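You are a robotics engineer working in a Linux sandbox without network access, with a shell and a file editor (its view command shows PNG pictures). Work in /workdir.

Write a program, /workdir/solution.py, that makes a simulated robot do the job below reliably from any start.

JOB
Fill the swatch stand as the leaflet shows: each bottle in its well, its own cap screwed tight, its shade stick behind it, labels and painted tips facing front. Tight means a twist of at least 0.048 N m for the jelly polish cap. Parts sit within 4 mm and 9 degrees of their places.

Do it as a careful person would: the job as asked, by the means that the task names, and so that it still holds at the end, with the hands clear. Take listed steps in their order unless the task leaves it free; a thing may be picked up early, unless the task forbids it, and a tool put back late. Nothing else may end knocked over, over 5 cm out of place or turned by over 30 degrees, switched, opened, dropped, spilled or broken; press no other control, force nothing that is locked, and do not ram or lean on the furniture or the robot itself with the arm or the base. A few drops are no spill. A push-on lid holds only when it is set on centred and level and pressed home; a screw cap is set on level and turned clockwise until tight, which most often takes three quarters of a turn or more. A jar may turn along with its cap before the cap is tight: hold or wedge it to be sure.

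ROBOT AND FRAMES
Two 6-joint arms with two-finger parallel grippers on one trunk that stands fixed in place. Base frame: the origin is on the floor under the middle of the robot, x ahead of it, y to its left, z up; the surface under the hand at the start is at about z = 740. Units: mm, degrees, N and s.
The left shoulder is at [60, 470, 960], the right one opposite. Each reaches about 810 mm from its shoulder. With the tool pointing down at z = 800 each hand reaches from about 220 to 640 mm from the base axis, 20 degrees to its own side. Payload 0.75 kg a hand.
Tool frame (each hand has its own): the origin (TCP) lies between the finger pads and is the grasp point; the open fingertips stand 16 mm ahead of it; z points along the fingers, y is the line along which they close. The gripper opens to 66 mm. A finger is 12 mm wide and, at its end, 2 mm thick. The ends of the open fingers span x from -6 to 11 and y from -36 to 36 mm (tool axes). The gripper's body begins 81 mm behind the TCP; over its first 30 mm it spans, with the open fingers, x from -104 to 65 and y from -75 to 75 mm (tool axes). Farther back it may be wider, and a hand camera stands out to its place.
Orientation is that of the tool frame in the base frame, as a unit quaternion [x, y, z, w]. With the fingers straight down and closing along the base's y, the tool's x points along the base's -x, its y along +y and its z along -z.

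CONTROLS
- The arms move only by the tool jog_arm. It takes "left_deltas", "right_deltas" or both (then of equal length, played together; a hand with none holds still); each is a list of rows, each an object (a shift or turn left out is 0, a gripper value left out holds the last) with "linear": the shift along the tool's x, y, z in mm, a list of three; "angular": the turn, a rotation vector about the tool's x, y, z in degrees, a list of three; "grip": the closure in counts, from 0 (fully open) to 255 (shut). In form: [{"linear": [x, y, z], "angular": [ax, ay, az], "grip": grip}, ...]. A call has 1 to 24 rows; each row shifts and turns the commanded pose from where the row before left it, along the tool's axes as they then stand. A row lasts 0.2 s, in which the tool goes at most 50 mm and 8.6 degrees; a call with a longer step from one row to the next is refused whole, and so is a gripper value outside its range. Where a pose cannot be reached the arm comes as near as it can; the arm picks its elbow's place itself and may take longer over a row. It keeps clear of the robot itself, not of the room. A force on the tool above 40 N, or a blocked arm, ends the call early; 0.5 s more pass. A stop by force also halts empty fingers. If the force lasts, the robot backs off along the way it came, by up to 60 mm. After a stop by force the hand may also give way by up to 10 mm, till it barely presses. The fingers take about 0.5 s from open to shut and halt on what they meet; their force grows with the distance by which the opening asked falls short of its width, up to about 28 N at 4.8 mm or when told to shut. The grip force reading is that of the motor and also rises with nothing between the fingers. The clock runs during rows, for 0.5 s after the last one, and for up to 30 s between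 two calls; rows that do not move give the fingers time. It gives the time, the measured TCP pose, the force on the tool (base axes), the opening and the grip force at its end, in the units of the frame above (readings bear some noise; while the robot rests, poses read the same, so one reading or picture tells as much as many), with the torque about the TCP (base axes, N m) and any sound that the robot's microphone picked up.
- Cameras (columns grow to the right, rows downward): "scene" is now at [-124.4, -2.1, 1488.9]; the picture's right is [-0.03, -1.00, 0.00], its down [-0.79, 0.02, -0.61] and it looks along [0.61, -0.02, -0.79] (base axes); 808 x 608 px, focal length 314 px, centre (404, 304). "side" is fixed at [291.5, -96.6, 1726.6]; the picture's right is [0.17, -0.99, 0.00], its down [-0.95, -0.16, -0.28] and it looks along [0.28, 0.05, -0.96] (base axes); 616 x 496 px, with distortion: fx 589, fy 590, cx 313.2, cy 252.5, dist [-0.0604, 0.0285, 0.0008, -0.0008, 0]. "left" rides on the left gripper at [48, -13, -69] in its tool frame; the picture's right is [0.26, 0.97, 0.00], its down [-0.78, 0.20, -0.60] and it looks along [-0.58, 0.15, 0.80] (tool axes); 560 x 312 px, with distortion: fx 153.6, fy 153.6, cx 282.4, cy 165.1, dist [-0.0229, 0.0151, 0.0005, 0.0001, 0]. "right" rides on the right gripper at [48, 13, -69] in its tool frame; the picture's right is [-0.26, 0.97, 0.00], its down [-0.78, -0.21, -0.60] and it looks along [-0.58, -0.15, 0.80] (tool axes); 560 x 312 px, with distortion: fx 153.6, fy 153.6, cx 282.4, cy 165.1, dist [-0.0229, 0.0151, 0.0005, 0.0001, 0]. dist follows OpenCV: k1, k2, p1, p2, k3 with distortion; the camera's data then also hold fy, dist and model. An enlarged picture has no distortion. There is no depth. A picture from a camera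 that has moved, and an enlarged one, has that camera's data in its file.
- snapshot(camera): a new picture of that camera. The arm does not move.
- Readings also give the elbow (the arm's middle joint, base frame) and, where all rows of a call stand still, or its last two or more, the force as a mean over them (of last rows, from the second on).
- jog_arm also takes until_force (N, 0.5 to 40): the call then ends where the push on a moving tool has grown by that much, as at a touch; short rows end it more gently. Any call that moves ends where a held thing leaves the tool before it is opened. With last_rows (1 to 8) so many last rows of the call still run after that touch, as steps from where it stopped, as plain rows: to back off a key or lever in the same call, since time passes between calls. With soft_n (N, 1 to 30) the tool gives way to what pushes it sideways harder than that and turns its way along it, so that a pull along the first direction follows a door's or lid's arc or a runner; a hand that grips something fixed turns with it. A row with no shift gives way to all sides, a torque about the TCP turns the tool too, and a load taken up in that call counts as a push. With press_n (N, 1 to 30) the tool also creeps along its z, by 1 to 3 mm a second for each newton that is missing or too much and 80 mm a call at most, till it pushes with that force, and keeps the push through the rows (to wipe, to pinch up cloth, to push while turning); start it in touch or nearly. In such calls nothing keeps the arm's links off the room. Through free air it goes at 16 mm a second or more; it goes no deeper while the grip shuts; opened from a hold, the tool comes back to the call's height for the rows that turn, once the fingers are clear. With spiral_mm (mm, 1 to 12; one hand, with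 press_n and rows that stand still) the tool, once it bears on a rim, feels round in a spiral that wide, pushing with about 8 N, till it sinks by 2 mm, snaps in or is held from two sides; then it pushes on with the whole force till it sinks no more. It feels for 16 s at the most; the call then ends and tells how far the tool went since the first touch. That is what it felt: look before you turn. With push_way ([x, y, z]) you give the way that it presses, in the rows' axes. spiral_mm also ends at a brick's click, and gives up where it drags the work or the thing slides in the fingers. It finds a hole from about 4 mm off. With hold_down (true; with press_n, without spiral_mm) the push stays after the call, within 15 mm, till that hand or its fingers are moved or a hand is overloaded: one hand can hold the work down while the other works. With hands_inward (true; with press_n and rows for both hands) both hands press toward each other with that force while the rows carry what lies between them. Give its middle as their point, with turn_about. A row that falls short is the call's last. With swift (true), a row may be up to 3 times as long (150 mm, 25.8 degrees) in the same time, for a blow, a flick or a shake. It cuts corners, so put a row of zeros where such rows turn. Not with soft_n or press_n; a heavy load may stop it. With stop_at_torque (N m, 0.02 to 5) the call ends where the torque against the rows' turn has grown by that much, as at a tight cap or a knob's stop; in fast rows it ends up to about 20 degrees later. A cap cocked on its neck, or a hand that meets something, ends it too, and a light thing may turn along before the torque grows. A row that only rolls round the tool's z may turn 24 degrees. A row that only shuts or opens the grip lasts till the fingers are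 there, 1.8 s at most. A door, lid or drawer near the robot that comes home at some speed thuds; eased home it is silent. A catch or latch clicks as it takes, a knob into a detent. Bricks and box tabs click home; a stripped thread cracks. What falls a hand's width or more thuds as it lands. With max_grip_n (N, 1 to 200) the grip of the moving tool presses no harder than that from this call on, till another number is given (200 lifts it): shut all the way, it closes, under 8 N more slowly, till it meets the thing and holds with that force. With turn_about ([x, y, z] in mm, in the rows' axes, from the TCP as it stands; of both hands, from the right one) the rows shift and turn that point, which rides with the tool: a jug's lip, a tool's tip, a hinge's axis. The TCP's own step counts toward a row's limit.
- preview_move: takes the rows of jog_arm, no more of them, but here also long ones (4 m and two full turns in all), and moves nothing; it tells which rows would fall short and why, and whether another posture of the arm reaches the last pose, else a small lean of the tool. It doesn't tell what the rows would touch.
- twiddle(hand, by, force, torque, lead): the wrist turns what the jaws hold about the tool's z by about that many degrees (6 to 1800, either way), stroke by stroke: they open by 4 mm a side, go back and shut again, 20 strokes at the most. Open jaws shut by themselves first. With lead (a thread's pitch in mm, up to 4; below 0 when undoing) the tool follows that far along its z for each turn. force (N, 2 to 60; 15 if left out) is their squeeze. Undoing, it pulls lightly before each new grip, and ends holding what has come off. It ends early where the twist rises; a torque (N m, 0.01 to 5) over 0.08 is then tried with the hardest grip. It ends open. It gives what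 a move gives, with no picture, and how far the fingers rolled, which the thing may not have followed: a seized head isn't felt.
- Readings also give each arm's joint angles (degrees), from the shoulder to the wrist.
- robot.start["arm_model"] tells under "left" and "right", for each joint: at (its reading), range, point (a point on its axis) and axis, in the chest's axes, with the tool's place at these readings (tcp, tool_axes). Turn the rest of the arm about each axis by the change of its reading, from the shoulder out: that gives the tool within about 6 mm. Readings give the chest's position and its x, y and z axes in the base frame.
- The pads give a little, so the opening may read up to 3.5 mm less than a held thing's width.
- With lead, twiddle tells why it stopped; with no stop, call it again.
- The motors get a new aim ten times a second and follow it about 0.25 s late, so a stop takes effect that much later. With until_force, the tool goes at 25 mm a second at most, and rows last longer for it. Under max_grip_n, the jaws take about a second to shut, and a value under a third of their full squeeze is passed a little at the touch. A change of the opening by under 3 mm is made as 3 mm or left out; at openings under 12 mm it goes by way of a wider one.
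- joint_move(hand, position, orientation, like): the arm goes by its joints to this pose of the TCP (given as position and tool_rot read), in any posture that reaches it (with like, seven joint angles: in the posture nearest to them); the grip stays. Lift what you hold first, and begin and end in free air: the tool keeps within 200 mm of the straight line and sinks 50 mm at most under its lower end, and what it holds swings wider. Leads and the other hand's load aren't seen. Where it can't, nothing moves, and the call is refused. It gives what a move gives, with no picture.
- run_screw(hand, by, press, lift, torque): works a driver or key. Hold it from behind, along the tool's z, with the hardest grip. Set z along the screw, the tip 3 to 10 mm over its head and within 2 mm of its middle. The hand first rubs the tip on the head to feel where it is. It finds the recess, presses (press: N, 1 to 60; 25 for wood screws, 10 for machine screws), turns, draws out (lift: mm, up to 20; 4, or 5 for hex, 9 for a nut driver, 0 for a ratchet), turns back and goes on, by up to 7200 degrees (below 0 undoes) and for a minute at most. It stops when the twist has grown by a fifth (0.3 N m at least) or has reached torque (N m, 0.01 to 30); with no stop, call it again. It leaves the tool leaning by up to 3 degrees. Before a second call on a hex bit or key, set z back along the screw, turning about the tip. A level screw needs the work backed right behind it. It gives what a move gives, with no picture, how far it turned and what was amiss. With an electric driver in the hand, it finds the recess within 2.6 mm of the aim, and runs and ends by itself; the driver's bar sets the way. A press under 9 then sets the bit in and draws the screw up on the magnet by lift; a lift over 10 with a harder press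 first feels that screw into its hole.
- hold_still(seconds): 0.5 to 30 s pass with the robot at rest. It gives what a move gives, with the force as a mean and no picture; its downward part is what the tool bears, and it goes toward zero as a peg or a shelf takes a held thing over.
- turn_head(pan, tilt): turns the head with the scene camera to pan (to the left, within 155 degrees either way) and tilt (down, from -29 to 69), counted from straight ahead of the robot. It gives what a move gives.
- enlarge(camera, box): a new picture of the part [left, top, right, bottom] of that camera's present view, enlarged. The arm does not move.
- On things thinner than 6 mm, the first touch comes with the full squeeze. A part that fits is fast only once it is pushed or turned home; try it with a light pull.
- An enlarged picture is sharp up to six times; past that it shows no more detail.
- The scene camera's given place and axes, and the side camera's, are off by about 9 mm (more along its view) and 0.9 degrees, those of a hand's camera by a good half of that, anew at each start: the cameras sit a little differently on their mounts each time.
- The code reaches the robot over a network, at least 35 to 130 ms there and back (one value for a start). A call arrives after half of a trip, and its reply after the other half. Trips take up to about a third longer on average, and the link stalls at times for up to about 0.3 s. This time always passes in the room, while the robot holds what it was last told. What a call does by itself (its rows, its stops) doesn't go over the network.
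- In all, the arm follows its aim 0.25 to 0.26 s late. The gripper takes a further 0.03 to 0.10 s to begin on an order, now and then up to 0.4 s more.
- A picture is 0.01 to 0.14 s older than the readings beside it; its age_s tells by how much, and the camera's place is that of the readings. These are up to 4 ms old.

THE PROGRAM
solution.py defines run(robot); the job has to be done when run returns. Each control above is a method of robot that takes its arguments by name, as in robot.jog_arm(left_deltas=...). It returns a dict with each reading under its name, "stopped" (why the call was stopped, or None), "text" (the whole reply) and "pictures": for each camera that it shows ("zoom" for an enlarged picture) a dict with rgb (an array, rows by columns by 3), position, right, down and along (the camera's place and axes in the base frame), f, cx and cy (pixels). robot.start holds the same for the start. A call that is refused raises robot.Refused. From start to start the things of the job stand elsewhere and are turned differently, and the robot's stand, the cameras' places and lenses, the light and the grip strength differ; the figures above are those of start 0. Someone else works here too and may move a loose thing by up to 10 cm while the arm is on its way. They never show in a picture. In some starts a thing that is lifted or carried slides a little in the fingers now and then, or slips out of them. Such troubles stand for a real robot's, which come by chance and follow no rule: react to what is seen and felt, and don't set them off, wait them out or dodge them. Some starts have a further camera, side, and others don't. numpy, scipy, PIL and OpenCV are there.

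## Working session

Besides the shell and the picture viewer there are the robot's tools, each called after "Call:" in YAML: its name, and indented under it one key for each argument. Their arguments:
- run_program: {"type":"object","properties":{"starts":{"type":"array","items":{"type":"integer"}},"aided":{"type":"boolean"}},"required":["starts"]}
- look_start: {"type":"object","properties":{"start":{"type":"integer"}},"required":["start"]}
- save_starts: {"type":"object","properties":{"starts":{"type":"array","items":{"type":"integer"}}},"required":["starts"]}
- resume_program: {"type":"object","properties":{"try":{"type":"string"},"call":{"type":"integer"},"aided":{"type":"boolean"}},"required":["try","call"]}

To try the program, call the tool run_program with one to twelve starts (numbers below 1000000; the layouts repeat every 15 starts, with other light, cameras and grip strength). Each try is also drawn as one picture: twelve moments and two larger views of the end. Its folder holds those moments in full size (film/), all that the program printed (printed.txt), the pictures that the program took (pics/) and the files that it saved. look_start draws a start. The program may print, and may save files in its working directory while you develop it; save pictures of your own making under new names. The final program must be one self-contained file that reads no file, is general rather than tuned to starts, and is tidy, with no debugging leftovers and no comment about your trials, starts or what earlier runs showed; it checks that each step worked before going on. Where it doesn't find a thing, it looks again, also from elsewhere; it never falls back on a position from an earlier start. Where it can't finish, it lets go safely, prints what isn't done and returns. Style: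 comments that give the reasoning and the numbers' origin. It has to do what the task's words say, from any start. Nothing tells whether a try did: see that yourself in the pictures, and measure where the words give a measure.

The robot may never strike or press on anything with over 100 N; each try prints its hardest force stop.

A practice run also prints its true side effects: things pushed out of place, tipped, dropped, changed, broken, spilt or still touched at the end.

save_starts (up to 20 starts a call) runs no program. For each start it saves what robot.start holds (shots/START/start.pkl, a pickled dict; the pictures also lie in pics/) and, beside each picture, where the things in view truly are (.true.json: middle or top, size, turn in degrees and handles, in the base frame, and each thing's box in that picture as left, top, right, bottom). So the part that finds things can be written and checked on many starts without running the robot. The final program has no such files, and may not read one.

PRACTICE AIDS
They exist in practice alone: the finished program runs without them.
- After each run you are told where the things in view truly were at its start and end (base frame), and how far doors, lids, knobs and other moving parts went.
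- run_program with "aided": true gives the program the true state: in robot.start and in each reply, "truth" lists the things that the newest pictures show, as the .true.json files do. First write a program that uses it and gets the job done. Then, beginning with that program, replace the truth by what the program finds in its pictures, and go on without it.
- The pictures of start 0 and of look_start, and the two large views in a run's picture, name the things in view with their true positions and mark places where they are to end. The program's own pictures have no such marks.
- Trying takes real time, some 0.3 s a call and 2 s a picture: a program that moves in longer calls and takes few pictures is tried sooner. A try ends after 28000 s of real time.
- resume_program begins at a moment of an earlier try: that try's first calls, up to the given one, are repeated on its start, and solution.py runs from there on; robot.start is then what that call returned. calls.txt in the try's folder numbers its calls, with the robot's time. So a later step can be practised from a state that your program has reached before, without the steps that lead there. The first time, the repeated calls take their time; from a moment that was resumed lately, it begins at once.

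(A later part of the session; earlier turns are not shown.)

```bash
cd /workdir; ls; wc -l src/*.py dev/*.py; cat dev/mk.sh; cat src/a_geom.py
```

```text
dev
pics
runs
shots
solution.py
src
src_old016
start0
   259 src/a_geom.py
   264 src/b_model.py
   237 src/c_vision.py
   205 src/d_arm.py
   356 src/e_world.py
    78 src/f_plan.py
   197 src/g_work.py
    38 dev/cal0.py
    75 dev/cal1.py
    98 dev/cal2.py
    47 dev/cal3.py
    19 dev/cal4.py
    28 dev/cal5.py
     8 dev/cmp.py
    38 dev/ctl0.py
   120 dev/devlib.py
    19 dev/dims.py
    52 dev/dims2.py
    28 dev/e1.py
    25 dev/e10.py
    19 dev/e11.py
     8 dev/e12.py
    54 dev/e2.py
    28 dev/e3.py
    17 dev/e4.py
    29 dev/e5.py
    26 dev/e6.py
     2 dev/e7.py
    14 dev/e8.py
    27 dev/e9.py
    40 dev/fake.py
    52 dev/fing.py
    42 dev/kin.py
    11 dev/lib.py
     8 dev/mkviews.py
     8 dev/mon.py
    17 dev/p1.py
    10 dev/p2.py
    27 dev/prim.py
    15 dev/q1.py
    19 dev/q2.py
     6 dev/s0.py
    15 dev/s1.py
    21 dev/s2.py
    33 dev/s3.py
     7 dev/s3b.py
    12 dev/s4.py
    13 dev/s5.py
    12 dev/t1.py
    44 dev/vis0.py
    11 dev/viz.py
    30 dev/x1.py
    39 dev/x2.py
    43 dev/x3.py
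    24 dev/x4.py
  2974 total
#!/bin/bash
# mk.sh [resume checkpoint]  -> dev build
cd /workdir; (echo "import os; os.environ['OMP_NUM_THREADS']=os.environ['OPENBLAS_NUM_THREADS']='1'"; cat src/[a-y]_*.py dev/devlib.py; echo "RESUME='$1'"; echo "cv2.setNumThreads(1)"; [ -n "$2" ] && cat dev/$2) > solution.py; python -c "compile(open('/workdir/solution.py').read(),'s','exec')"
import math
from collections import namedtuple
from functools import cached_property
from itertools import product

import cv2
import numpy as np
from scipy.ndimage import gaussian_filter1d
from scipy.spatial import ConvexHull
from scipy.spatial.transform import Rotation

# --------------------------------------------------------------------------------------
# Poses: 4 x 4 matrices, in mm and degrees
# --------------------------------------------------------------------------------------
X, Y, Z = np.eye(3)
HERE = np.eye(4)
RAD = math.pi / 180


def turn(vector):
    """The rotation matrix of a rotation vector."""
    return cv2.Rodrigues(np.asarray(vector, float) * RAD)[0]


def turn_of(matrix):
    """The rotation vector of a rotation matrix (or of a pose)."""
    return Rotation.from_matrix(matrix[:3, :3]).as_rotvec() / RAD


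def pose(rotation=np.eye(3), position=(0, 0, 0)):
    result = np.eye(4)
    result[:3, :3], result[:3, 3] = rotation, position
    return result


def shift(vector):
    return pose(position=vector)


def above(frame, height):
    return shift(height * Z) @ frame


def inverse(frame):
    return pose(frame[:3, :3].T, -frame[:3, :3].T @ frame[:3, 3])


def apply(frame, points):
    return np.asarray(points) @ frame[:3, :3].T + frame[:3, 3]


def unit(vectors):
    return vectors / (np.linalg.norm(vectors, axis=-1, keepdims=True) + 1e-12)


def motion(twist, pivot):
    """The motion that turns about pivot by twist[:3] and then shifts by twist[3:]."""
    rotation = turn(twist[:3])
    return pose(rotation, pivot + twist[3:] - rotation @ pivot)


def twist_between(start, end, point=(0, 0, 0)):
    """Turn from one pose to another, and the shift of a point that rides with them."""
    return np.r_[turn_of(end @ inverse(start)), apply(end, point) - apply(start, point)]


def between(start, end, share):
    return motion(share * twist_between(start, end), start[:3, 3]) @ start


def repivot(old, new):
    """The matrix that turns a small twist about one pivot into the same twist about another."""
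    result = np.eye(6)
    result[3:, :3] = np.cross(np.eye(3), new - old).T * RAD
    return result


def spread(turns, shifts, axes=np.eye(3)):
    """The covariance of a twist, from standard deviations about and along the given axes."""
    both = np.kron(np.eye(2), axes)
    return both @ np.diag(np.r_[turns * np.ones(3), shifts * np.ones(3)] ** 2) @ both.T


def yaw_of(frame):
    return math.atan2(frame[1, 0], frame[0, 0]) / RAD


def hand_pose(position, yaw=0, tilt=0):
    """Fingers down, swung forward by tilt, then turned about the vertical by yaw."""
    return pose(turn(yaw * Z) @ turn((180 - tilt) * Y), position)


# --------------------------------------------------------------------------------------
# Shapes: everything is made of convex solids
# --------------------------------------------------------------------------------------
class Solid:
    """A convex solid, with its planes and with marks along its edges.

    step is the way in which the colour changes from the solid to what lies beside it in a
    picture (zero where that isn't known).
    """

    def __init__(self, corners, step=(0, 0, 0), spacing=1.5):
        self.corners = np.array(corners, float)
        self.step = unit(np.array(step, float))
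        hull = ConvexHull(self.corners)
        self.planes = np.unique(hull.equations.round(4), axis=0)
        self.middle = (self.corners.min(0) + self.corners.max(0)) / 2
        self.radius = np.linalg.norm(self.corners - self.middle, axis=1).max()
        marks, left_over = [], spacing / 2
        for face, others in enumerate(hull.neighbors):
            for k, other in enumerate(others):
                normals = hull.equations[[face, other], :3]
                if other > face and normals[0] @ normals[1] < 0.9999:
                    a, b = self.corners[np.delete(hull.simplices[face], k)]
                    length = np.linalg.norm(b - a)
                    marks += [[a + (b - a) * s / length, (b - a) / length, *normals]
                              for s in np.arange(left_over, length, spacing)]
                    left_over = (left_over - length) % spacing
        self.marks = np.array(marks)    # point, direction and the two faces' normals
        self.points = np.vstack([self.corners, self.marks[::math.ceil(4 / spacing), 0]])

    def outline(self, eye):
        """The marks that lie on the outline as seen from eye: point, direction, outward."""
        facing = ((self.marks[:, :1] - eye) * self.marks[:, 2:]).sum(2)
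        marks = self.marks[facing[:, 0] * facing[:, 1] < 0]
        return np.stack([marks[:, 0], marks[:, 1], unit(marks[:, 2] + marks[:, 3]),
                         np.tile(self.step, (len(marks), 1))], 1)

    def distance(self, points):
        """How far the points lie outside (never more than the true distance)."""
        return (points @ self.planes[:, :3].T + self.planes[:, 3]).max(-1)

    def hides(self, eye, points, reach=1.0):
        """Whether the sight lines to the points, lengthened by reach, cut the solid."""
        near = self.planes[:, :3] @ eye + self.planes[:, 3] + 0.1
        rate = (points - eye) @ self.planes[:, :3].T
        rate[abs(rate) < 1e-9] = 1e-9
        crossing = -near / rate
        return (np.where(rate < 0, crossing, 0).max(1).clip(0)
                < np.where(rate > 0, crossing, reach).min(1).clip(None, reach))


def box(xs, ys, zs, **more):
    return Solid([(x, y, z) for x in xs for y in ys for z in zs], **more)


def ring(radius, z, sides=24):
    angles = np.arange(sides) * 2 * math.pi / sides
    return np.c_[radius * np.cos(angles), radius * np.sin(angles), np.full(sides, z)]


def rounded(half_x, half_y, radius, z):
    """The corners of a level rectangle with rounded corners."""
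    angles = np.linspace(0, math.pi / 2, 4)
    return np.array([(sx * (half_x - radius + radius * math.cos(a)),
                      sy * (half_y - radius + radius * math.sin(a)), z)
                     for sx in (1, -1) for sy in (1, -1) for a in angles])


def grid(xs, ys, zs):
    return np.array(list(product(xs, ys, zs)), float)


def gap(movers, fixed, least=25):
    """The least distance between two lists of (solid, pose); below zero where they overlap."""
    middles = np.array([apply(frame, solid.middle) for solid, frame in fixed])
    radii = np.array([solid.radius for solid, _ in fixed])
    for solid, frame in movers:
        apart = np.linalg.norm(middles - apply(frame, solid.middle), axis=1) - radii - solid.radius
        for k in np.flatnonzero(apart < least):
            other, relative = fixed[k][0], inverse(fixed[k][1]) @ frame
            distance = other.distance(apply(relative, solid.points)).min()
            if distance < least + 20:       # else no edge of the other can come nearer
                least = min(least, distance, solid.distance(apply(inverse(relative), other.points)).min())
    return least


# --------------------------------------------------------------------------------------
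# Bodies: everything whose pose is learnt from pictures
# --------------------------------------------------------------------------------------
class Belief:
    """The poses of all bodies and the covariance of all their errors, as one Kalman filter.

    A picture only shows how a body lies to a camera. Whether it was the body, the hand or the
    arm's joints that were off is decided by how sure each of them was.
    """
    pose = HERE     # it bears the bodies that stand on their own

    def __init__(self):
        self.belief, self.bodies, self.doubt = self, [], np.zeros((0, 0))

    def rates(self, pivot):
        return np.zeros((6, len(self.doubt)))

    def refresh(self):
        for body in self.bodies:
            body.refresh()

    def correct(self, change):
        for body in self.bodies:
            body.correct(change[body.span])
        self.refresh()

    def save(self):
        return self.doubt.copy(), [(body.bearer, body.place) for body in self.bodies]

    def restore(self, saved):
        self.doubt = saved[0].copy()
        for body, state in zip(self.bodies, saved[1]):
            body.bearer, body.place = state
        self.refresh()


class Body:
    """It rides at a place on its bearer, and has six of the belief's unknowns: a twist in its own
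    frame. Without a bearer its pose is not known."""
    solids, middle = [], np.zeros(3)

    def __init__(self, bearer, place=HERE):
        self.belief, self.bearer, self.place = bearer.belief, bearer, place
        self.span = slice(len(self.belief.doubt), len(self.belief.doubt) + 6)
        self.belief.doubt = np.pad(self.belief.doubt, (0, 6))
        self.belief.bodies.append(self)
        self.refresh()

    @property
    def shapes(self):
        return [(solid, self.pose) for solid in self.solids] if self.bearer else []

    def refresh(self):
        self.pose = self.bearer.pose @ self.place if self.bearer else None

    def correct(self, change):
        self.place = self.place @ pose(turn(change[:3]), change[3:])

    def own_rates(self, pivot):
        return repivot(self.pose[:3, 3], pivot) @ np.kron(np.eye(2), self.pose[:3, :3])

    def rates(self, pivot):
        """Its twist about pivot for a unit change of each of the belief's unknowns."""
        rates = self.bearer.rates(pivot)
        rates[:, self.span] = self.own_rates(pivot)
        return rates

    def loosen(self, doubt, pivot=None):
        """Add to the doubt of its place the covariance of a twist about pivot, or about its middle."""
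        back = np.linalg.inv(self.own_rates(apply(self.pose, self.middle) if pivot is None else pivot))
        self.belief.doubt[self.span, self.span] += back @ doubt @ back.T

    def scale_doubt(self, factor):
        self.belief.doubt[self.span] *= factor
        self.belief.doubt[:, self.span] *= factor

    def move_to(self, bearer, frame=HERE):
        """Give it a new bearer and pose, as yet without doubt."""
        self.bearer, self.place = bearer, inverse(bearer.pose) @ frame if bearer else HERE
        self.scale_doubt(0)
        self.belief.refresh()
```

```bash
cd /workdir; cat src/b_model.py
```

```text
# --------------------------------------------------------------------------------------
# The kit, measured in enlarged pictures. All work is done in the frame in which the kit is
# first seen: its origin is the middle of the row of wells on the stand's top, x points to the
# back, y to the left.
# --------------------------------------------------------------------------------------
NAMES = ('01 Snow', '02 Coral', '03 Ice', '04 Blush', '05 Dusk', '06 Reef')
COLOURS = np.array([(235, 232, 228), (225, 100, 45), (115, 170, 220),
                    (220, 115, 160), (115, 60, 175), (25, 140, 120)], float)
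# The colours less their grey. Beside a coloured part its hue fades; beside a white one any
# edge counts.
HUES = unit(COLOURS - COLOURS.mean(1, keepdims=True)) * (np.arange(6) > 0)[:, None]
LIGHTER, DARKER = np.ones(3), -np.ones(3)
TABLE_Z, MAT_Z, MAT_FRONT = -32.0, -24.0, -95.0
WELLS = [np.array([0, 46 * (2.5 - i), 0]) for i in range(6)]
SLOTS = [well + 44.7 * X for well in WELLS]
LEAFLET = box((145, 400), (-450, 450), (TABLE_Z, 330), spacing=500)     # it stands somewhere in here
PLATFORM = box((-300, 230), (-700, 700), (600, 850), spacing=500)       # the robot's, in the base frame


def patch(middle, half_x, half_y, step, spacing):
    """A flat rectangle on the stand's top."""
    return box(middle[0] + np.array([-half_x, half_x]), middle[1] + np.array([-half_y, half_y]),
               (0, 0.02), step=step, spacing=spacing)


def sliding(angle, distance):
    """The doubt of a thing that may have slid on a level top."""
    return spread((0, 0, angle), (distance, distance, 0))


class Block(Body):
    """A box that bears things, with patches on its top. All but the table lie loose."""

    def __init__(self, bearer, solid, patches=()):
        super().__init__(bearer)
        self.solids, self.patches = [solid], list(patches)
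        self.middle, self.top = solid.middle, solid.corners[:, 2].max()

    def marks(self, view, screens):
        return visible_marks(view, self.solids + self.patches, self.pose, screens)

    def is_under(self, point):
        return self.solids[0].distance(np.r_[apply(inverse(self.pose), point)[:2], self.middle[2]]) < 0


class Kit:
    def __init__(self, belief):
        self.table = Block(belief, box((-400, 400), (-900, 900), (TABLE_Z - 50, TABLE_Z), spacing=500))
        self.mat = Block(belief, box((MAT_FRONT, 124.7), (-309.7, 309.7), (TABLE_Z, MAT_Z), step=LIGHTER, spacing=6))
        bars = [patch(well - 26.2 * X, 1.75, 18.95, (50, 60, 80) - colour, 3) for well, colour in zip(WELLS, COLOURS)]
        holes = ([patch(well, 8.7, 11.75, LIGHTER, 3) for well in WELLS]
                 + [patch(slot, 1.65, 5.75, LIGHTER, 2) for slot in SLOTS])
        self.stand = Block(self.mat, box((-30.4, 60.85), (-141.8, 141.8), (MAT_Z, 0), spacing=4), bars + holes)
        self.rack = Block(self.mat, box((-78, 7.9), (-298.2, -172.4), (MAT_Z, 5.7), step=DARKER, spacing=3))
        self.holders = [Block(self.mat, box((74.8, 96.6), (side * 178.4, side * 298), (MAT_Z, -5.2),
                                            step=DARKER, spacing=3)) for side in (1, -1)]
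        self.loose = [self.mat, self.stand, self.rack] + self.holders
        self.blocks = [self.table] + self.loose

    def block_under(self, point):
        return max((block for block in self.blocks if block.is_under(point)),
                   key=lambda block: block.top, default=self.table)


# --------------------------------------------------------------------------------------
# The hand, in the tool's frame
# --------------------------------------------------------------------------------------
def finger(side, sections, **more):
    """A finger of the shut hand, from cross-sections (z, x from, x to, y from, y to)."""
    return Solid([(x, side * y, z) for z, x0, x1, y0, y1 in sections
                  for x in (x0, x1) for y in (y0, y1)], **more)


# The fingers are wedges that lean inward, so they pinch with their ends.
WEDGE = ((16, -0.3, 9.7, -0.1, 1.55), (-20, -14.1, 15.9, 3.5, 17.6))
PINCH = np.array([4.7, 0, 16])      # the middle between their ends
FINGER_ENDS = {side: finger(side, WEDGE, step=LIGHTER, spacing=1) for side in (1, -1)}
FINGER_ROOTS = {side: finger(side, (WEDGE[1], (-45, -25, 30, 4, 26), (-81, -30, 32, 4, 26)), spacing=6)
                for side in (1, -1)}
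PALM = [box((-30, 30), (-75, 75), (-160, -81), spacing=12),      # rail and motor
        box((34, 65), (-27, 27), (-100, -62), spacing=6),        # camera
        box((-104, -30), (-30, 30), (-150, -81), spacing=12)]    # bracket


def finger_shapes(frame, opening, *sets):
    return [(fingers[side], frame @ shift(side * opening / 2 * Y)) for fingers in sets for side in (1, -1)]


def hand_shapes(frame, opening):
    return finger_shapes(frame, opening, FINGER_ENDS, FINGER_ROOTS) + [(solid, frame) for solid in PALM]


def grasp_of(height, yaw, tilt, depth=2):
    """The tool's pose in a part's frame with the fingers' ends depth mm past the part's axis."""
    return hand_pose(height * Z, yaw, tilt) @ shift(depth * Z - PINCH)


# --------------------------------------------------------------------------------------
# The parts. A part's z runs up its axis and its front faces -x.
# --------------------------------------------------------------------------------------
Grasp = namedtuple('Grasp', 'tool width cost final')    # final: the part can be set into its goal so


class Part(Body):
    """What each kind of part tells of itself:

    solids    its shape; the last two have its colour
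    middle    its centre of mass; painted is the middle of its colour
    printed   points on its number, and the way in which that faces
    rests     the turns in which it can lie or stand on a level top, the usual one first
    seats     (block, place) of the holes in which it may stand, its goal first; play is the
              doubt of its pose in one
    grasps    with a positive tilt the camera is on the side of its foot
    entries   (a point of it, the height of the mouth that this has to enter at its goal)
    wipe      where along x it is pressed down on such a mouth, one after the other
    stages    (place on the mat, cost) where it can be put down for a new grip
    lift      how far it has to rise to be well clear of a seat
    """
    spins = [HERE]      # turns that leave it as it is
    wipe = [0]

    def __init__(self, kit, shade):
        super().__init__(kit.table)
        self.move_to(None)
        self.kit, self.shade, self.name = kit, shade, f'{type(self).__name__.lower()} {NAMES[shade]}'
        self.final_grip = False

    @property
    def seat_poses(self):
        return [block.pose @ place for block, place in self.seats]

    @property
    def goal(self):
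        return self.seat_poses[0]

    @property
    def at_rest(self):
        return isinstance(self.bearer, Block)

    def marks(self, view, screens):
        return visible_marks(view, self.solids, self.pose, screens, True)

    def resting(self, rotation, point, over, level):
        """Its pose when it rests on a level top with a point of it over a place."""
        lowest = min((solid.corners @ rotation[2]).min() for solid in self.solids)
        return pose(rotation, np.r_[over[:2] - (rotation @ point)[:2], level - lowest])

    def fits_seat(self, frame, seat):
        """Whether a pose is one in a seat. There it can't be more than a little out of true."""
        miss = inverse(seat) @ frame
        askew = min(np.linalg.norm(turn_of(miss @ spin)) for spin in self.spins)
        return askew < 15 and np.linalg.norm(miss[:3, 3] * (1, 1, 0.6)) < 4

    def is_at(self, seat):
        return self.at_rest and self.fits_seat(self.pose, seat)

    def lay(self, frame, slack=1.0):
        """Take it to be at rest at about this pose: in a seat, or else on whatever is under it."""
        for (block, _), seat in zip(self.seats, self.seat_poses):
            if self.fits_seat(frame, seat):
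                self.move_to(block, seat)
                return self.loosen(self.play, seat[:3, 3])
        over, rotation = apply(frame, self.middle), frame[:3, :3]
        up = max(((rest @ spin[:3, :3])[2] for rest in self.rests for spin in self.spins), key=rotation[2].dot)
        level = Rotation.align_vectors([Z], [rotation @ up])[0].as_matrix() @ rotation
        block, lean = self.kit.block_under(over), 0.5 if up[2] > 0.9 else 1.5
        self.move_to(block, self.resting(level, self.middle, over, block.top))
        self.loosen(spread((lean, lean, 7), (3, 3, 0.5)) * slack ** 2)


class Bottle(Part):
    """Body and neck; the origin is under its foot."""
    middle, painted, lift = 16 * Z, 18 * Z, 28
    printed = grid([-8], np.arange(-5, 5.1, 0.5), np.arange(16, 26.1, 0.5)), -X
    rests = [np.eye(3), turn(90 * Y), turn(-90 * Y), turn(90 * X), turn(-90 * X)]
    play = spread((1, 1, 4), (0.7, 0.7, 0.3))
    grasps = [Grasp(grasp_of(21, yaw, tilt), 16 if yaw % 180 else 22, yaw % 180 / 60 + abs(tilt - 36) / 60,
                    yaw == 0 and 20 <= tilt <= 60)
              for yaw in (0, 90, 180, 270)
              for tilt in (-90, -70, -55, -25, 0, 12, 20, 28, 36, 44, 52, 60, 75, 90, 110)]
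    entries = [(0 * Z, 0)]

    def __init__(self, kit, shade):
        super().__init__(kit, shade)
        levels = ((2.2, 0), (0.7, 0.9), (0, 2.6), (0, 28.3), (0.8, 30.1), (2.6, 30.9))
        body = [rounded(8 - inset, 11.1 - inset, 3.9 - 0.7 * inset, z) for inset, z in levels]
        self.solids = [Solid(np.vstack(corners), -HUES[shade])
                       for corners in (body, [ring(5.15, 30.5), ring(5.15, 39.8)])]
        self.seats = [(kit.stand, shift(WELLS[shade] - 13 * Z))]

    def stages(self, middle):
        return [(pose(turn(yaw * Z), (x, middle + y, z)), cost)
                for x, z, cost in ((-66, MAT_Z, 0), (-130, TABLE_Z, 0.6), (-180, TABLE_Z, 1))
                for y in (-120, -60, -30, 0, 30, 60, 120) for yaw in range(0, 360, 15)]


class Cap(Part):
    """Body and brush; the origin is the middle of its rim."""
    middle, painted, lift = 15 * Z, 15 * Z, 36
    printed = grid(np.arange(-4, 4.1, 0.5), np.arange(-4, 4.1, 0.5), [34.3]), Z
    rests = [turn(90 * Y), turn(180 * Y)]
    spins = [pose(turn(angle * Z)) for angle in range(0, 360, 15)]
    play = spread((1.5, 1.5, 0.1), (1.2, 1.2, 1.5))
    grasps = [Grasp(grasp_of(21, 0, tilt), 16.4, abs(tilt - 32) / 60, 12 <= tilt <= 65)
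              for tilt in (-90, -70, -55, 0, 12, 20, 28, 36, 44, 52, 58, 65, 75, 90, 110, 130)]
    entries = [(-24 * Z, 27), (0 * Z, 27)]

    def __init__(self, kit, shade, bottle):
        super().__init__(kit, shade)
        self.solids = [Solid(np.vstack(corners), -HUES[shade]) for corners in (
            [ring(8.2, 0), ring(8.2, 33.7), ring(7.6, 34.3)], [ring(1.5, 0.4, 8), ring(1.5, -24, 8)])]
        # Set on, its rim is at 22; tight, at 18.
        self.seats = [(kit.stand, shift(WELLS[shade] + 20 * Z))] + [
            (kit.rack, shift(hole)) for hole in grid((-60.5, -10.5), (-190, -235, -280), [kit.rack.top])]
        self.bottle, self.tight = bottle, False

    @property
    def goal(self):
        """It follows the bottle's neck, since the bottle has play in its well."""
        seat = self.seat_poses[0]
        if self.bottle.is_at(self.bottle.goal):
            seat[:2, 3] = apply(self.bottle.pose, 40 * Z)[:2]
        return seat

    def stages(self, middle):
        """It can only be laid on its side, where it may roll, so these are dear."""
        return [(self.resting(turn(yaw * Z) @ self.rests[0], self.middle, np.array([-170, middle + y]), TABLE_Z), 4)
                for y in (-150, 0, 150) for yaw in range(0, 360, 30)]


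class Stick(Part):
    """A clear blade and the two halves of an arched, painted tip; the origin is under its foot."""
    middle, painted, lift = 47 * Z, 88 * Z, 28
    printed = grid([-0.7], np.arange(-4, 4.1, 0.4), np.arange(51, 63.1, 0.4)), -X
    rests = [turn(90 * Y), turn(-90 * Y)]
    play = spread((1.2, 2.5, 3), (0.6, 0.5, 0.4))
    # Held any higher, its foot is out of the camera's view.
    grasps = [Grasp(grasp_of(69, 0, tilt, 3), 10.3, abs(tilt - 40) / 40, tilt <= 68)
              for tilt in (28, 36, 44, 50, 56, 62, 68, 75)]
    entries = [(0 * Z, 0)]
    wipe = [-2, -0.7, 0.6, 1.9, 3.2]

    def __init__(self, kit, shade):
        super().__init__(kit, shade)
        # Only the foot and the tip show where it is lengthwise, so they get the most marks.
        blade = [Solid([(x, side * y, z) for x in (-0.7, 0.7) for side in (1, -1) for y, z in edge], spacing=spacing)
                 for edge, spacing in ((((3.7, 0), (5.15, 1.6), (5.15, 5)), 0.6),
                                       (((5.15, 2), (5.15, 73.5), (2.5, 78)), 2))]
        arch = ((-1.5, -0.3, 76.3), (-1.2, 2, 76.6), (-0.1, 4.2, 77.8), (0.9, 5.4, 79.7))
        halves = [[(x + d, side * y, z) for x, y, low in arch for d in (0, 0.5) for z in (low, 100.5)]
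                  for side in (1, -1)]
        self.solids = blade + [Solid(half, -HUES[shade], 0.8) for half in halves]
        # In the holders the sticks lean forward by their play.
        self.seats = [(kit.stand, shift(SLOTS[shade] - 18 * Z))] + [
            (holder, pose(turn(-2.3 * Y), (84.3, side * y, -22)))
            for holder, side in zip(kit.holders, (1, -1)) for y in (195, 238, 281)]

    def stages(self, middle):
        """It is laid face up on the mat with its upper part over the front edge, where the
        fingers can reach round it. Its centre of mass stays 11 mm inside of that edge."""
        return [(pose(turn(yaw * Z) @ self.rests[0], (MAT_FRONT, middle + y, MAT_Z + 0.7)) @ shift(-58 * Z), 0)
                for y in range(-60, 61, 15) for yaw in (145, 155, 165, 195, 205, 215)]
```

```bash
cd /workdir; cat src/c_vision.py src/d_arm.py
```

```text
# --------------------------------------------------------------------------------------
# Seeing: the outlines of the solids are laid onto the edges in a picture
# --------------------------------------------------------------------------------------
def camera_pose(picture):
    u, _, v = np.linalg.svd(np.array([picture['right'], picture['down'], picture['along']]).T)
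    return pose(u @ v, picture['position'])


class Camera(Body):
    """grey is the colour of the bare table in it, by which its cast and brightness are evened out."""
    TABLE_GREY = 150

    def __init__(self, robot, name, bearer, place):
        super().__init__(bearer, place)
        self.robot, self.name, self.grey = robot, name, self.TABLE_GREY

    def look(self, focal=0, points=None):
        """A view of that focal length round points, or a wider one if it takes that to show them."""
        whole = self.robot.start['pictures'][self.name]
        size = np.array(whole['rgb'].shape[1::-1])
        local = Z[None] if points is None else apply(inverse(self.pose), points)
        pixels = (whole['f'] * local[:, :2] / local[:, 2:].clip(1) + (whole['cx'], whole['cy'])).clip(0, size)
        span = size / np.clip(min(focal / whole['f'], *(size / (np.ptp(pixels, axis=0) + 1))), 1, 6)
        corner = np.clip((pixels.min(0) + pixels.max(0) - span) / 2, 0, size - span)
        corners = [int(value) for value in (*corner, *(corner + span))]
        return View(self.robot.enlarge(camera=self.name, box=corners)['pictures']['zoom'], self)


class View:
    """An enlarged picture; these have no distortion. It is good for as long as its camera stays."""

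    def __init__(self, picture, camera):
        self.picture, self.camera = picture, camera
        self.image = (picture['rgb'] * (camera.TABLE_GREY / camera.grey)).astype(np.float32)
        self.size = np.array(self.image.shape[1::-1])
        self.focal = picture['f']
        self.centre = np.array([picture['cx'], picture['cy']]) - 0.5    # pixel middles

    @property
    def pose(self):
        return self.camera.pose

    @property
    def pixels(self):
        return np.dstack(np.meshgrid(*map(np.arange, self.size)))

    @cached_property
    def colours(self):
        """For each pixel its chroma and its shade: 0 for grey and white, -1 for other colours."""
        smooth = cv2.GaussianBlur(self.image, (0, 0), 0.8)
        grey = smooth.mean(2)
        chroma = np.linalg.norm(smooth - grey[..., None], axis=2)
        hues = smooth @ HUES.T.astype(np.float32)
        plain = chroma < np.maximum(0.15 * grey, 11)        # what the cast and the grain make
        return chroma, np.select([plain, hues.max(2) > 0.9 * chroma], [0, hues.argmax(2)], -1)

    def cover(self, shapes):
        """Which pixels lie within the outlines of (solid, pose) pairs."""
        mask = np.zeros(self.image.shape[:2], np.uint8)
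        for solid, frame in shapes:
            corners = self.project(apply(frame, solid.corners))[0].clip(-9999, 9999)
            cv2.fillConvexPoly(mask, cv2.convexHull(corners.round().astype(np.int32)), 1)
        return mask > 0

    def project(self, points):
        """Pixels and depths of points."""
        local = (points - self.pose[:3, 3]) @ self.pose[:3, :3]
        depth = np.maximum(local[..., 2], 1e-3)
        return self.centre + self.focal * local[..., :2] / depth[..., None], depth

    def shows(self, points, border=4):
        pixels, depth = self.project(points)
        return ((pixels > border) & (pixels < self.size - 1 - border)).all(-1) & (depth > 20)

    def on_level(self, pixels, z):
        """The points at height z that these pixels show."""
        flat = (pixels - self.centre) / self.focal
        rays = np.concatenate([flat, np.ones_like(flat[..., :1])], -1) @ self.pose[:3, :3].T
        return self.pose[:3, 3] + rays * (z - self.pose[2, 3]) / rays[..., 2:]

    def sample(self, pixels, image=None):
        image = self.image if image is None else image
        grid = pixels.reshape(len(pixels), -1, 2).astype(np.float32)
        values = cv2.remap(image, grid, None, cv2.INTER_LINEAR, borderMode=cv2.BORDER_REPLICATE)
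        return values.reshape(pixels.shape[:-1] + image.shape[2:])

    def normals(self, marks):
        """Pixels of outline marks, and the outward unit normals there."""
        pixels = self.project(marks[:, 0])[0]
        along = unit(self.project(marks[:, 0] + 0.05 * marks[:, 1])[0] - pixels)
        outward = self.project(marks[:, 0] + 0.05 * marks[:, 2])[0] - pixels
        normals = along[:, ::-1] * (1, -1)
        return pixels, normals * np.sign((normals * outward).sum(1, keepdims=True))

    def edges(self, marks, radius):
        """For each mark the nearest fitting edge within radius pixels: pixel, normal, weight."""
        pixels, normals = self.normals(marks)
        across = np.arange(-radius - 3, radius + 3.1, 0.5)
        lines = pixels[:, None] + across[:, None] * normals[:, None]
        aside = 1.5 * normals[:, None, ::-1] * (1, -1)
        profile = sum(self.sample(lines + k * aside) for k in (-1, 0, 1)) / 3
        slope = 2 * gaussian_filter1d(profile, 1.6, axis=1, order=1)
        step = marks[:, 3:]
        strength = np.where(step.any(2), (slope * step).sum(2).clip(0), np.linalg.norm(slope, axis=2))
        peaks = (strength >= np.roll(strength, 1, 1)) & (strength > np.roll(strength, -1, 1))
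        merit = (np.sqrt(strength) * np.exp(-0.5 * (across / radius) ** 2)
                 * (peaks & (abs(across) <= radius)))
        best, rows = merit.argmax(1).clip(1, len(across) - 2), np.arange(len(marks))
        before, peak, after = (strength[rows, best + k] for k in (-1, 0, 1))
        vertex = (0.5 * (before - after) / np.minimum(before - 2 * peak + after, -1e-6)).clip(-1, 1)
        # The grain makes slopes of about one grey level a pixel; ten are a clear edge.
        weights = ((peak - 1.5) / 10).clip(0, 1) * (merit.max(1) > 0)
        return pixels + (across[best] + vertex / 2)[:, None] * normals, normals, weights

    def evidence(self, marks, points, blur):
        """How well the marks lie on edges (0 to 1), for many sets of their points."""
        pixels, steps = self.project(points)[0], marks[:, 3]
        left, top = low = (pixels.min((0, 1)) - 4 * blur).clip(0, self.size - 8).astype(int)
        right, bottom = (pixels.max((0, 1)) + 4 * blur).clip(low + 8, self.size).astype(int)
        smooth = cv2.GaussianBlur(self.image[top:bottom, left:right], (0, 0), blur)
        normals, fit = self.normals(marks)[1], np.zeros(points.shape[:2])
        for step in np.unique(steps, axis=0):
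            chosen = (steps == step).all(1)
            channel = smooth @ (step if step.any() else unit(LIGHTER)).astype(np.float32)
            across, down = (cv2.Sobel(channel, -1, *order, scale=blur / 8) for order in ((1, 0), (0, 1)))
            slopes = np.dstack([across, down]) / np.sqrt(across ** 2 + down ** 2 + 9)[..., None]
            slope = np.einsum('smk,mk->sm', self.sample(pixels[:, chosen] - low, slopes), normals[chosen])
            fit[:, chosen] = slope.clip(0) ** 2 if step.any() else 0.6 * slope ** 2
        return fit * ((pixels > 0) & (pixels < self.size)).all(-1)


def moved(frame, marks):
    """Outline marks after a motion."""
    result = marks.copy()
    result[:, :3] = marks[:, :3] @ frame[:3, :3].T
    result[:, 0] += frame[:3, 3]
    return result


def hidden(eye, points, screens):
    """Which points are hidden from eye by any of the (solid, pose) pairs."""
    result = np.zeros(len(points), bool)
    middles = np.array([apply(frame, solid.middle) - eye for solid, frame in screens]).reshape(-1, 3)
    asides = (middles ** 2).sum(1)[:, None] - (middles @ unit(points - eye).T) ** 2
    for (solid, frame), aside in zip(screens, asides):
        near = aside < solid.radius ** 2
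        if near.any():
            back = inverse(frame)
            result[near] |= solid.hides(apply(back, eye), apply(back, points[near]))
    return result


def visible_marks(view, solids, frame, screens, alike=False):
    """The outline marks that a view shows of solids at a pose. Between solids that are alike
    in colour there is no edge."""
    eye = apply(inverse(frame), view.pose[:3, 3])
    marks = [solid.outline(eye) for solid in solids]
    if alike:
        marks = [m[~np.any([other.hides(eye, m[:, 0], 9 if (other.step == solid.step).all() else 1)
                            for other in solids], 0)] for solid, m in zip(solids, marks)]
    marks = moved(frame, np.concatenate(marks))
    marks = marks[view.shows(marks[:, 0])]
    return marks[~hidden(view.pose[:3, 3], marks[:, 0], screens)]


def pixel_rates(view, points, normals, pivot):
    """How fast points move along the normals in the picture as a twist about pivot grows."""
    pixels, depth = view.project(points)
    outward = ((pixels - view.centre) * normals).sum(1)
    rates = np.c_[view.focal * normals, -outward] / depth[:, None] @ view.pose[:3, :3].T
    return np.c_[np.cross(points - pivot, rates) * RAD, rates]


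def sweep(view, marks, middle, reach):
    """The level motion that lays marks best on edges, of all within reach mm and 30 degrees."""
    marks = marks[::1 + len(marks) // 250]
    steps = np.linspace(-reach, reach, 71)
    places, best = grid(steps, steps, [0]), (-1, None)
    for yaw in range(-30, 31, 2):
        turned = motion(np.r_[yaw * Z, 0 * Z], middle)
        fits = view.evidence(moved(turned, marks), apply(turned, marks[:, 0]) + places[:, None], 2.5).mean(1)
        if fits.max() > best[0]:
            best = fits.max(), shift(places[fits.argmax()]) @ turned
    return best[1]


def rough_twist(view, marks, pivot, doubt):
    """Find the twist that lays marks on edges by drawing many and breeding from the best."""
    random = np.random.default_rng(0)
    marks = marks[random.permutation(len(marks))[:200]]
    rates = pixel_rates(view, marks[:, 0], view.normals(marks)[1], pivot)
    stiffness, best, scatter = np.linalg.inv(doubt), np.zeros((1, 6)), doubt
    for stage in range(7):
        width = math.sqrt(np.percentile((rates @ scatter * rates).sum(1), 75))      # in pixels
        if width < 1.5:
            break
        count = int(np.clip(150 * width, 400, 800 if stage else 3000))
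        twists = best[random.integers(len(best), size=count)]
        twists[len(best):] += random.multivariate_normal(
            np.zeros(6), scatter / (4 if stage else 1), count - len(best), check_valid='ignore')
        turns = Rotation.from_rotvec(-twists[:, :3] * RAD).as_matrix()
        fits = view.evidence(marks, (marks[:, 0] - pivot) @ turns + pivot + twists[:, None, 3:],
                             np.clip(width / 3, 1, 7))
        merit = min(len(marks), 100) * fits.mean(1) - 0.5 * (twists @ stiffness * twists).sum(1)
        best = twists[np.argsort(-merit)[:30]]
        scatter = np.cov(best.T) + doubt / 2000
    return best[0]


def align(view, marks_at, pivot, doubt):
    """Move a model onto the edges in a view.

    marks_at(twist) gives the model's visible marks after a twist about pivot, whose covariance is
    doubt. Gives the twist, its new covariance and the share of the marks that then lie on edges.
    """
    twist, stiffness = np.zeros(6), np.linalg.inv(doubt)
    for radius in (None, 5, 3, 2):
        marks = marks_at(twist)
        if len(marks) < 8:
            return np.zeros(6), doubt, 0.0
        if not radius:
            twist = rough_twist(view, marks, pivot, doubt)
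            continue
        unmoved = apply(inverse(motion(twist, pivot)), marks[:, 0])
        found, normals, clarity = view.edges(marks, radius)
        for _ in range(4):
            points = apply(motion(twist, pivot), unmoved)
            rates = pixel_rates(view, points, normals, pivot + twist[3:])
            misses = ((found - view.project(points)[0]) * normals).sum(1)
            # Cauchy weights shut out false edges; neighbouring marks share their errors, so
            # each counts as good to one pixel only.
            weights = clarity / (1 + (4 * misses / radius) ** 2)
            covariance = np.linalg.inv(rates.T * weights @ rates + stiffness)
            twist = twist + covariance @ (rates.T @ (weights * misses) - stiffness @ twist)
    return twist, covariance, float(np.mean((clarity > 0.1) & (abs(misses) < 1.2)))


# --------------------------------------------------------------------------------------
# The arm
# --------------------------------------------------------------------------------------
UPPER_ARM, ELBOW_BEND = math.hypot(60, 300), math.atan2(60, 300)
FOREARM, HAND = 300.0, 199.8        # link lengths, as in robot.start['arm_model']
# Joint ranges, a little inside of the told ones. The elbow stays off 11, where the arm is
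# stretched, and the wrist's bend off zero, where its two rolls flip. A degree counts the more
# the farther it moves the hand.
LOWEST = np.array([-171, -100, 18, -171, 14, -171])
HIGHEST = np.array([171, 69, 174, 171, 120, 171])
WEIGHTS = np.array([2.5, 2.5, 0.7, 1, 1, 1])


class Trouble(Exception):
    """A step did not work out."""


def shoulder_of(side):
    return np.array([60, side * 470, 960])


def chain(side, joints):
    """Tool pose in the base frame, and a point and the axis of each joint."""
    steps = ((-side * Z, shoulder_of(side)), (Y, (0, 0, 0)), (Y, (60, 0, 300)),
             (-side * Z, (0, 0, FOREARM)), (Y, (0, 0, 0)), (-side * Z, (0, 0, 0)))
    frame, points, axes = np.eye(4), [], []
    for (axis, offset), angle in zip(steps, joints):
        frame = frame @ pose(turn(axis * angle), offset)
        points.append(frame[:3, 3])
        axes.append(frame[:3, :3] @ axis)
    return frame @ shift(HAND * Z), np.array(points), np.array(axes)


def joints_of(side, tool):
    """The joint angles for tool poses in the base frame; out of reach, the arm is stretched."""
    x, y, z = np.moveaxis(tool[..., :3, 3] - HAND * tool[..., :3, 2] - shoulder_of(side), -1, 0)
    span = np.sqrt(x * x + y * y + z * z).clip(50, UPPER_ARM + FOREARM - 0.01)
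    waist = np.arctan2(y, x)
    upper = np.arctan2(np.hypot(x, y), z) - np.arccos((UPPER_ARM ** 2 + span ** 2 - FOREARM ** 2) / (2 * UPPER_ARM * span))
    fore = upper + np.arccos((span ** 2 - UPPER_ARM ** 2 - FOREARM ** 2) / (2 * UPPER_ARM * FOREARM))
    # The tool's x and z axes as seen from the forearm give the wrist's three angles.
    ahead, aside, up = np.moveaxis(tool[..., :3, :3], (-2, -1), (0, 1))
    ahead, aside = np.cos(waist) * ahead + np.sin(waist) * aside, np.cos(waist) * aside - np.sin(waist) * ahead
    across, along = np.cos(fore) * ahead - np.sin(fore) * up, np.sin(fore) * ahead + np.cos(fore) * up
    return np.stack([-side * waist, upper - ELBOW_BEND, fore - upper + ELBOW_BEND,
                     -side * np.arctan2(aside[2], across[2]), np.arccos(along[2].clip(-1, 1)),
                     -side * np.arctan2(along[1], -along[0])], -1) / RAD


def eased(count):
    """Shares of a way that start and stop gently."""
    shares = np.arange(1, count + 1) / count
    return shares ** 2 * (3 - 2 * shares)


class Hand(Body):
    """Its place on the wrist is what the joints' biases leave unexplained. That changes with the
    posture, so it fades as the arm moves on."""
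    DOUBT = spread(0.25, 0.9)
    middle, opening = PINCH, 66

    def marks(self, view, screens):
        marks = np.concatenate([visible_marks(view, [solid], frame, [])
                                for solid, frame in finger_shapes(self.pose, self.opening, FINGER_ENDS)])
        return marks[apply(inverse(self.pose), marks[:, 0])[:, 2] > -19]

    def fade(self, kept):
        self.place = between(HERE, self.place, kept)
        self.scale_doubt(kept)
        self.loosen((1 - kept ** 2) * self.DOUBT)
        self.belief.refresh()


class Arm(Body):
    """One arm. As a body it is the wrist, and its place is the bias of each joint's reading.

    Friction and weight make each joint come to rest off its command, by one lag on the way up
    and another on the way down (measured in free air), so the commands are sent ahead by these.
    """
    LAGS_UP = np.array([-0.15, -0.65, -0.35, -0.15, -0.2, -0.12])
    LAGS_DOWN = np.array([0.15, 1.0, 0.65, 0.15, 0.2, 0.12])
    SHOULDER_SAG = np.array([0, 1.1, 0, 0, 0, 0])               # more on the way down, times its sine
    SMALLEST = np.array([0.03, 0.03, 0.06, 0.2, 0.1, 0.3])      # steps of about 0.3 mm at the fingers

    def __init__(self, robot, belief, name):
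        self.robot, self.name, self.side = robot, name, 1 if name == 'left' else -1
        self.joints, self.ways = np.zeros(6), np.ones(6)
        super().__init__(Body(belief), np.zeros(6))
        self.base, self.hand = self.bearer, Hand(self)
        belief.doubt[self.span, self.span] = np.diag(np.array([0.3, 1, 1.2, 3, 2, 2.5]) ** 2)
        self.read(robot.start)
        self.hand.fade(0)
        self.aim = self.reading                 # the commanded pose, in the base frame
        self.camera = Camera(robot, name, self.hand, inverse(self.reading) @ camera_pose(robot.start['pictures'][name]))
        self.parked = joints_of(self.side, hand_pose((300, self.side * 400, 1000)))

    def refresh(self):
        tool, self.points, self.axes = chain(self.side, self.joints + self.place)
        self.pose = self.bearer.pose @ tool

    def correct(self, change):
        self.place = self.place + change

    def own_rates(self, pivot):
        points, axes = apply(self.base.pose, self.points), self.axes @ self.base.pose[:3, :3].T
        return np.c_[axes, np.cross(axes, pivot - points) * RAD].T

    def read(self, reply):
        self.reading = pose(Rotation.from_quat(reply[self.name + '_tool_rot']).as_matrix(),
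                            reply[self.name + '_position'])
        self.joints = joints_of(self.side, self.reading)
        self.hand.opening = reply[self.name + '_gripper_width']
        self.torque = np.array(reply[self.name + '_wrist_torque'])
        self.belief.refresh()

    @property
    def tool(self):
        return self.hand.pose

    @property
    def load(self):
        return next((body for body in self.belief.bodies if body.bearer is self.hand and body.solids), None)

    def tool_at(self, joints):
        return self.base.pose @ chain(self.side, joints + self.place)[0] @ self.hand.place

    def joints_for(self, tool):
        return joints_of(self.side, inverse(self.base.pose) @ tool @ inverse(self.hand.place)) - self.place

    def reserve(self, tool):
        """How far all joints stay within their ranges at tool poses."""
        joints = self.joints_for(tool)
        return (WEIGHTS * np.minimum(joints - LOWEST, HIGHEST - joints)).min(-1)

    # ---- moving
    def rows_to(self, aim):
        """Rows that take the command to aim, within a row's limits of 50 mm and 8.6 degrees."""
        twist, rows = twist_between(self.aim, aim), []
        count = math.ceil(max(np.linalg.norm(twist[:3]) / 8, np.linalg.norm(twist[3:]) / 48, 1e-6))
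        for k in range(count):
            goal = between(self.aim, aim, 1 / (count - k))
            step, self.aim = inverse(self.aim) @ goal, goal
            rows.append({'linear': step[:3, 3].tolist(), 'angular': turn_of(step).tolist()})
        return rows

    def jog(self, rows, **options):
        for first in range(0, len(rows), 24):
            before = self.joints
            reply = self.robot.jog_arm(**{self.name + '_deltas': rows[first:first + 24]}, **options)
            self.read(reply)
            self.hand.fade(math.exp(-0.03 - np.linalg.norm(self.joints - before) / 60))
            if reply['stopped']:
                self.aim = self.reading
                raise Trouble(f'the {self.name} arm was {reply["stopped"]}')

    def command_for(self, joints):
        down = self.LAGS_DOWN + self.SHOULDER_SAG * math.sin(joints[1] * RAD)
        return chain(self.side, joints - np.where(self.ways > 0, self.LAGS_UP, down))[0]

    def follow(self, path, free=True):
        """Go through joint angles, a row for each. After a move in free air the next one is
        reckoned from where the arm has got to, so that errors of the lags don't add up."""
        rows, passed = [], self.joints
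        for joints in np.clip(path, LOWEST - 2, HIGHEST):
            moving = abs(joints - passed) > self.SMALLEST
            self.ways, passed = np.where(moving, joints - passed, self.ways), np.where(moving, joints, passed)
            rows += self.rows_to(self.command_for(joints))
        self.jog(rows + [{}])
        if free:
            self.aim = self.command_for(self.joints)

    def swing(self, *stops):
        """Go from one set of joint angles to the next, at up to 150 mm and 35 degrees a second."""
        path = [self.joints]
        for joints in stops:
            start = path[-1]
            distance = np.linalg.norm(twist_between(self.tool_at(start), self.tool_at(joints))[3:])
            count = 2 + int(max(distance / 20, abs(joints - start).max() / 4.5))
            path += [start + share * (joints - start) for share in eased(count)]
        self.follow(path[1:])

    def line(self, tool, stride=6.0, free=True, start=None):
        """Go straight to a pose, by about stride mm a row."""
        start = self.tool if start is None else start
        twist = twist_between(start, tool)
        count = 2 + int(max(np.linalg.norm(twist[3:]) / stride, np.linalg.norm(twist[:3]) / 4))
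        self.follow([self.joints_for(between(start, tool, share)) for share in eased(count)], free)

    def settle(self, tool, point=PINCH, tolerance=1.0, tries=3):
        """Correct till a point of the hand is within tolerance sideways (twice that in height)."""
        for _ in range(tries):
            miss = twist_between(self.tool, tool, point)
            askew = np.linalg.norm(miss[:3]) > 1.2
            if not askew and np.linalg.norm(miss[3:] * (1, 1, 0.5)) < tolerance:
                break
            self.line(tool if askew else shift(miss[3:]) @ self.tool)

    def open_to(self, width):
        if abs(width - self.hand.opening) > 2:
            self.jog([{'grip': round(255 * (1 - min(width, 66) / 66))}])

    def shut(self, force):
        self.jog([{'grip': 255}], max_grip_n=force)
```

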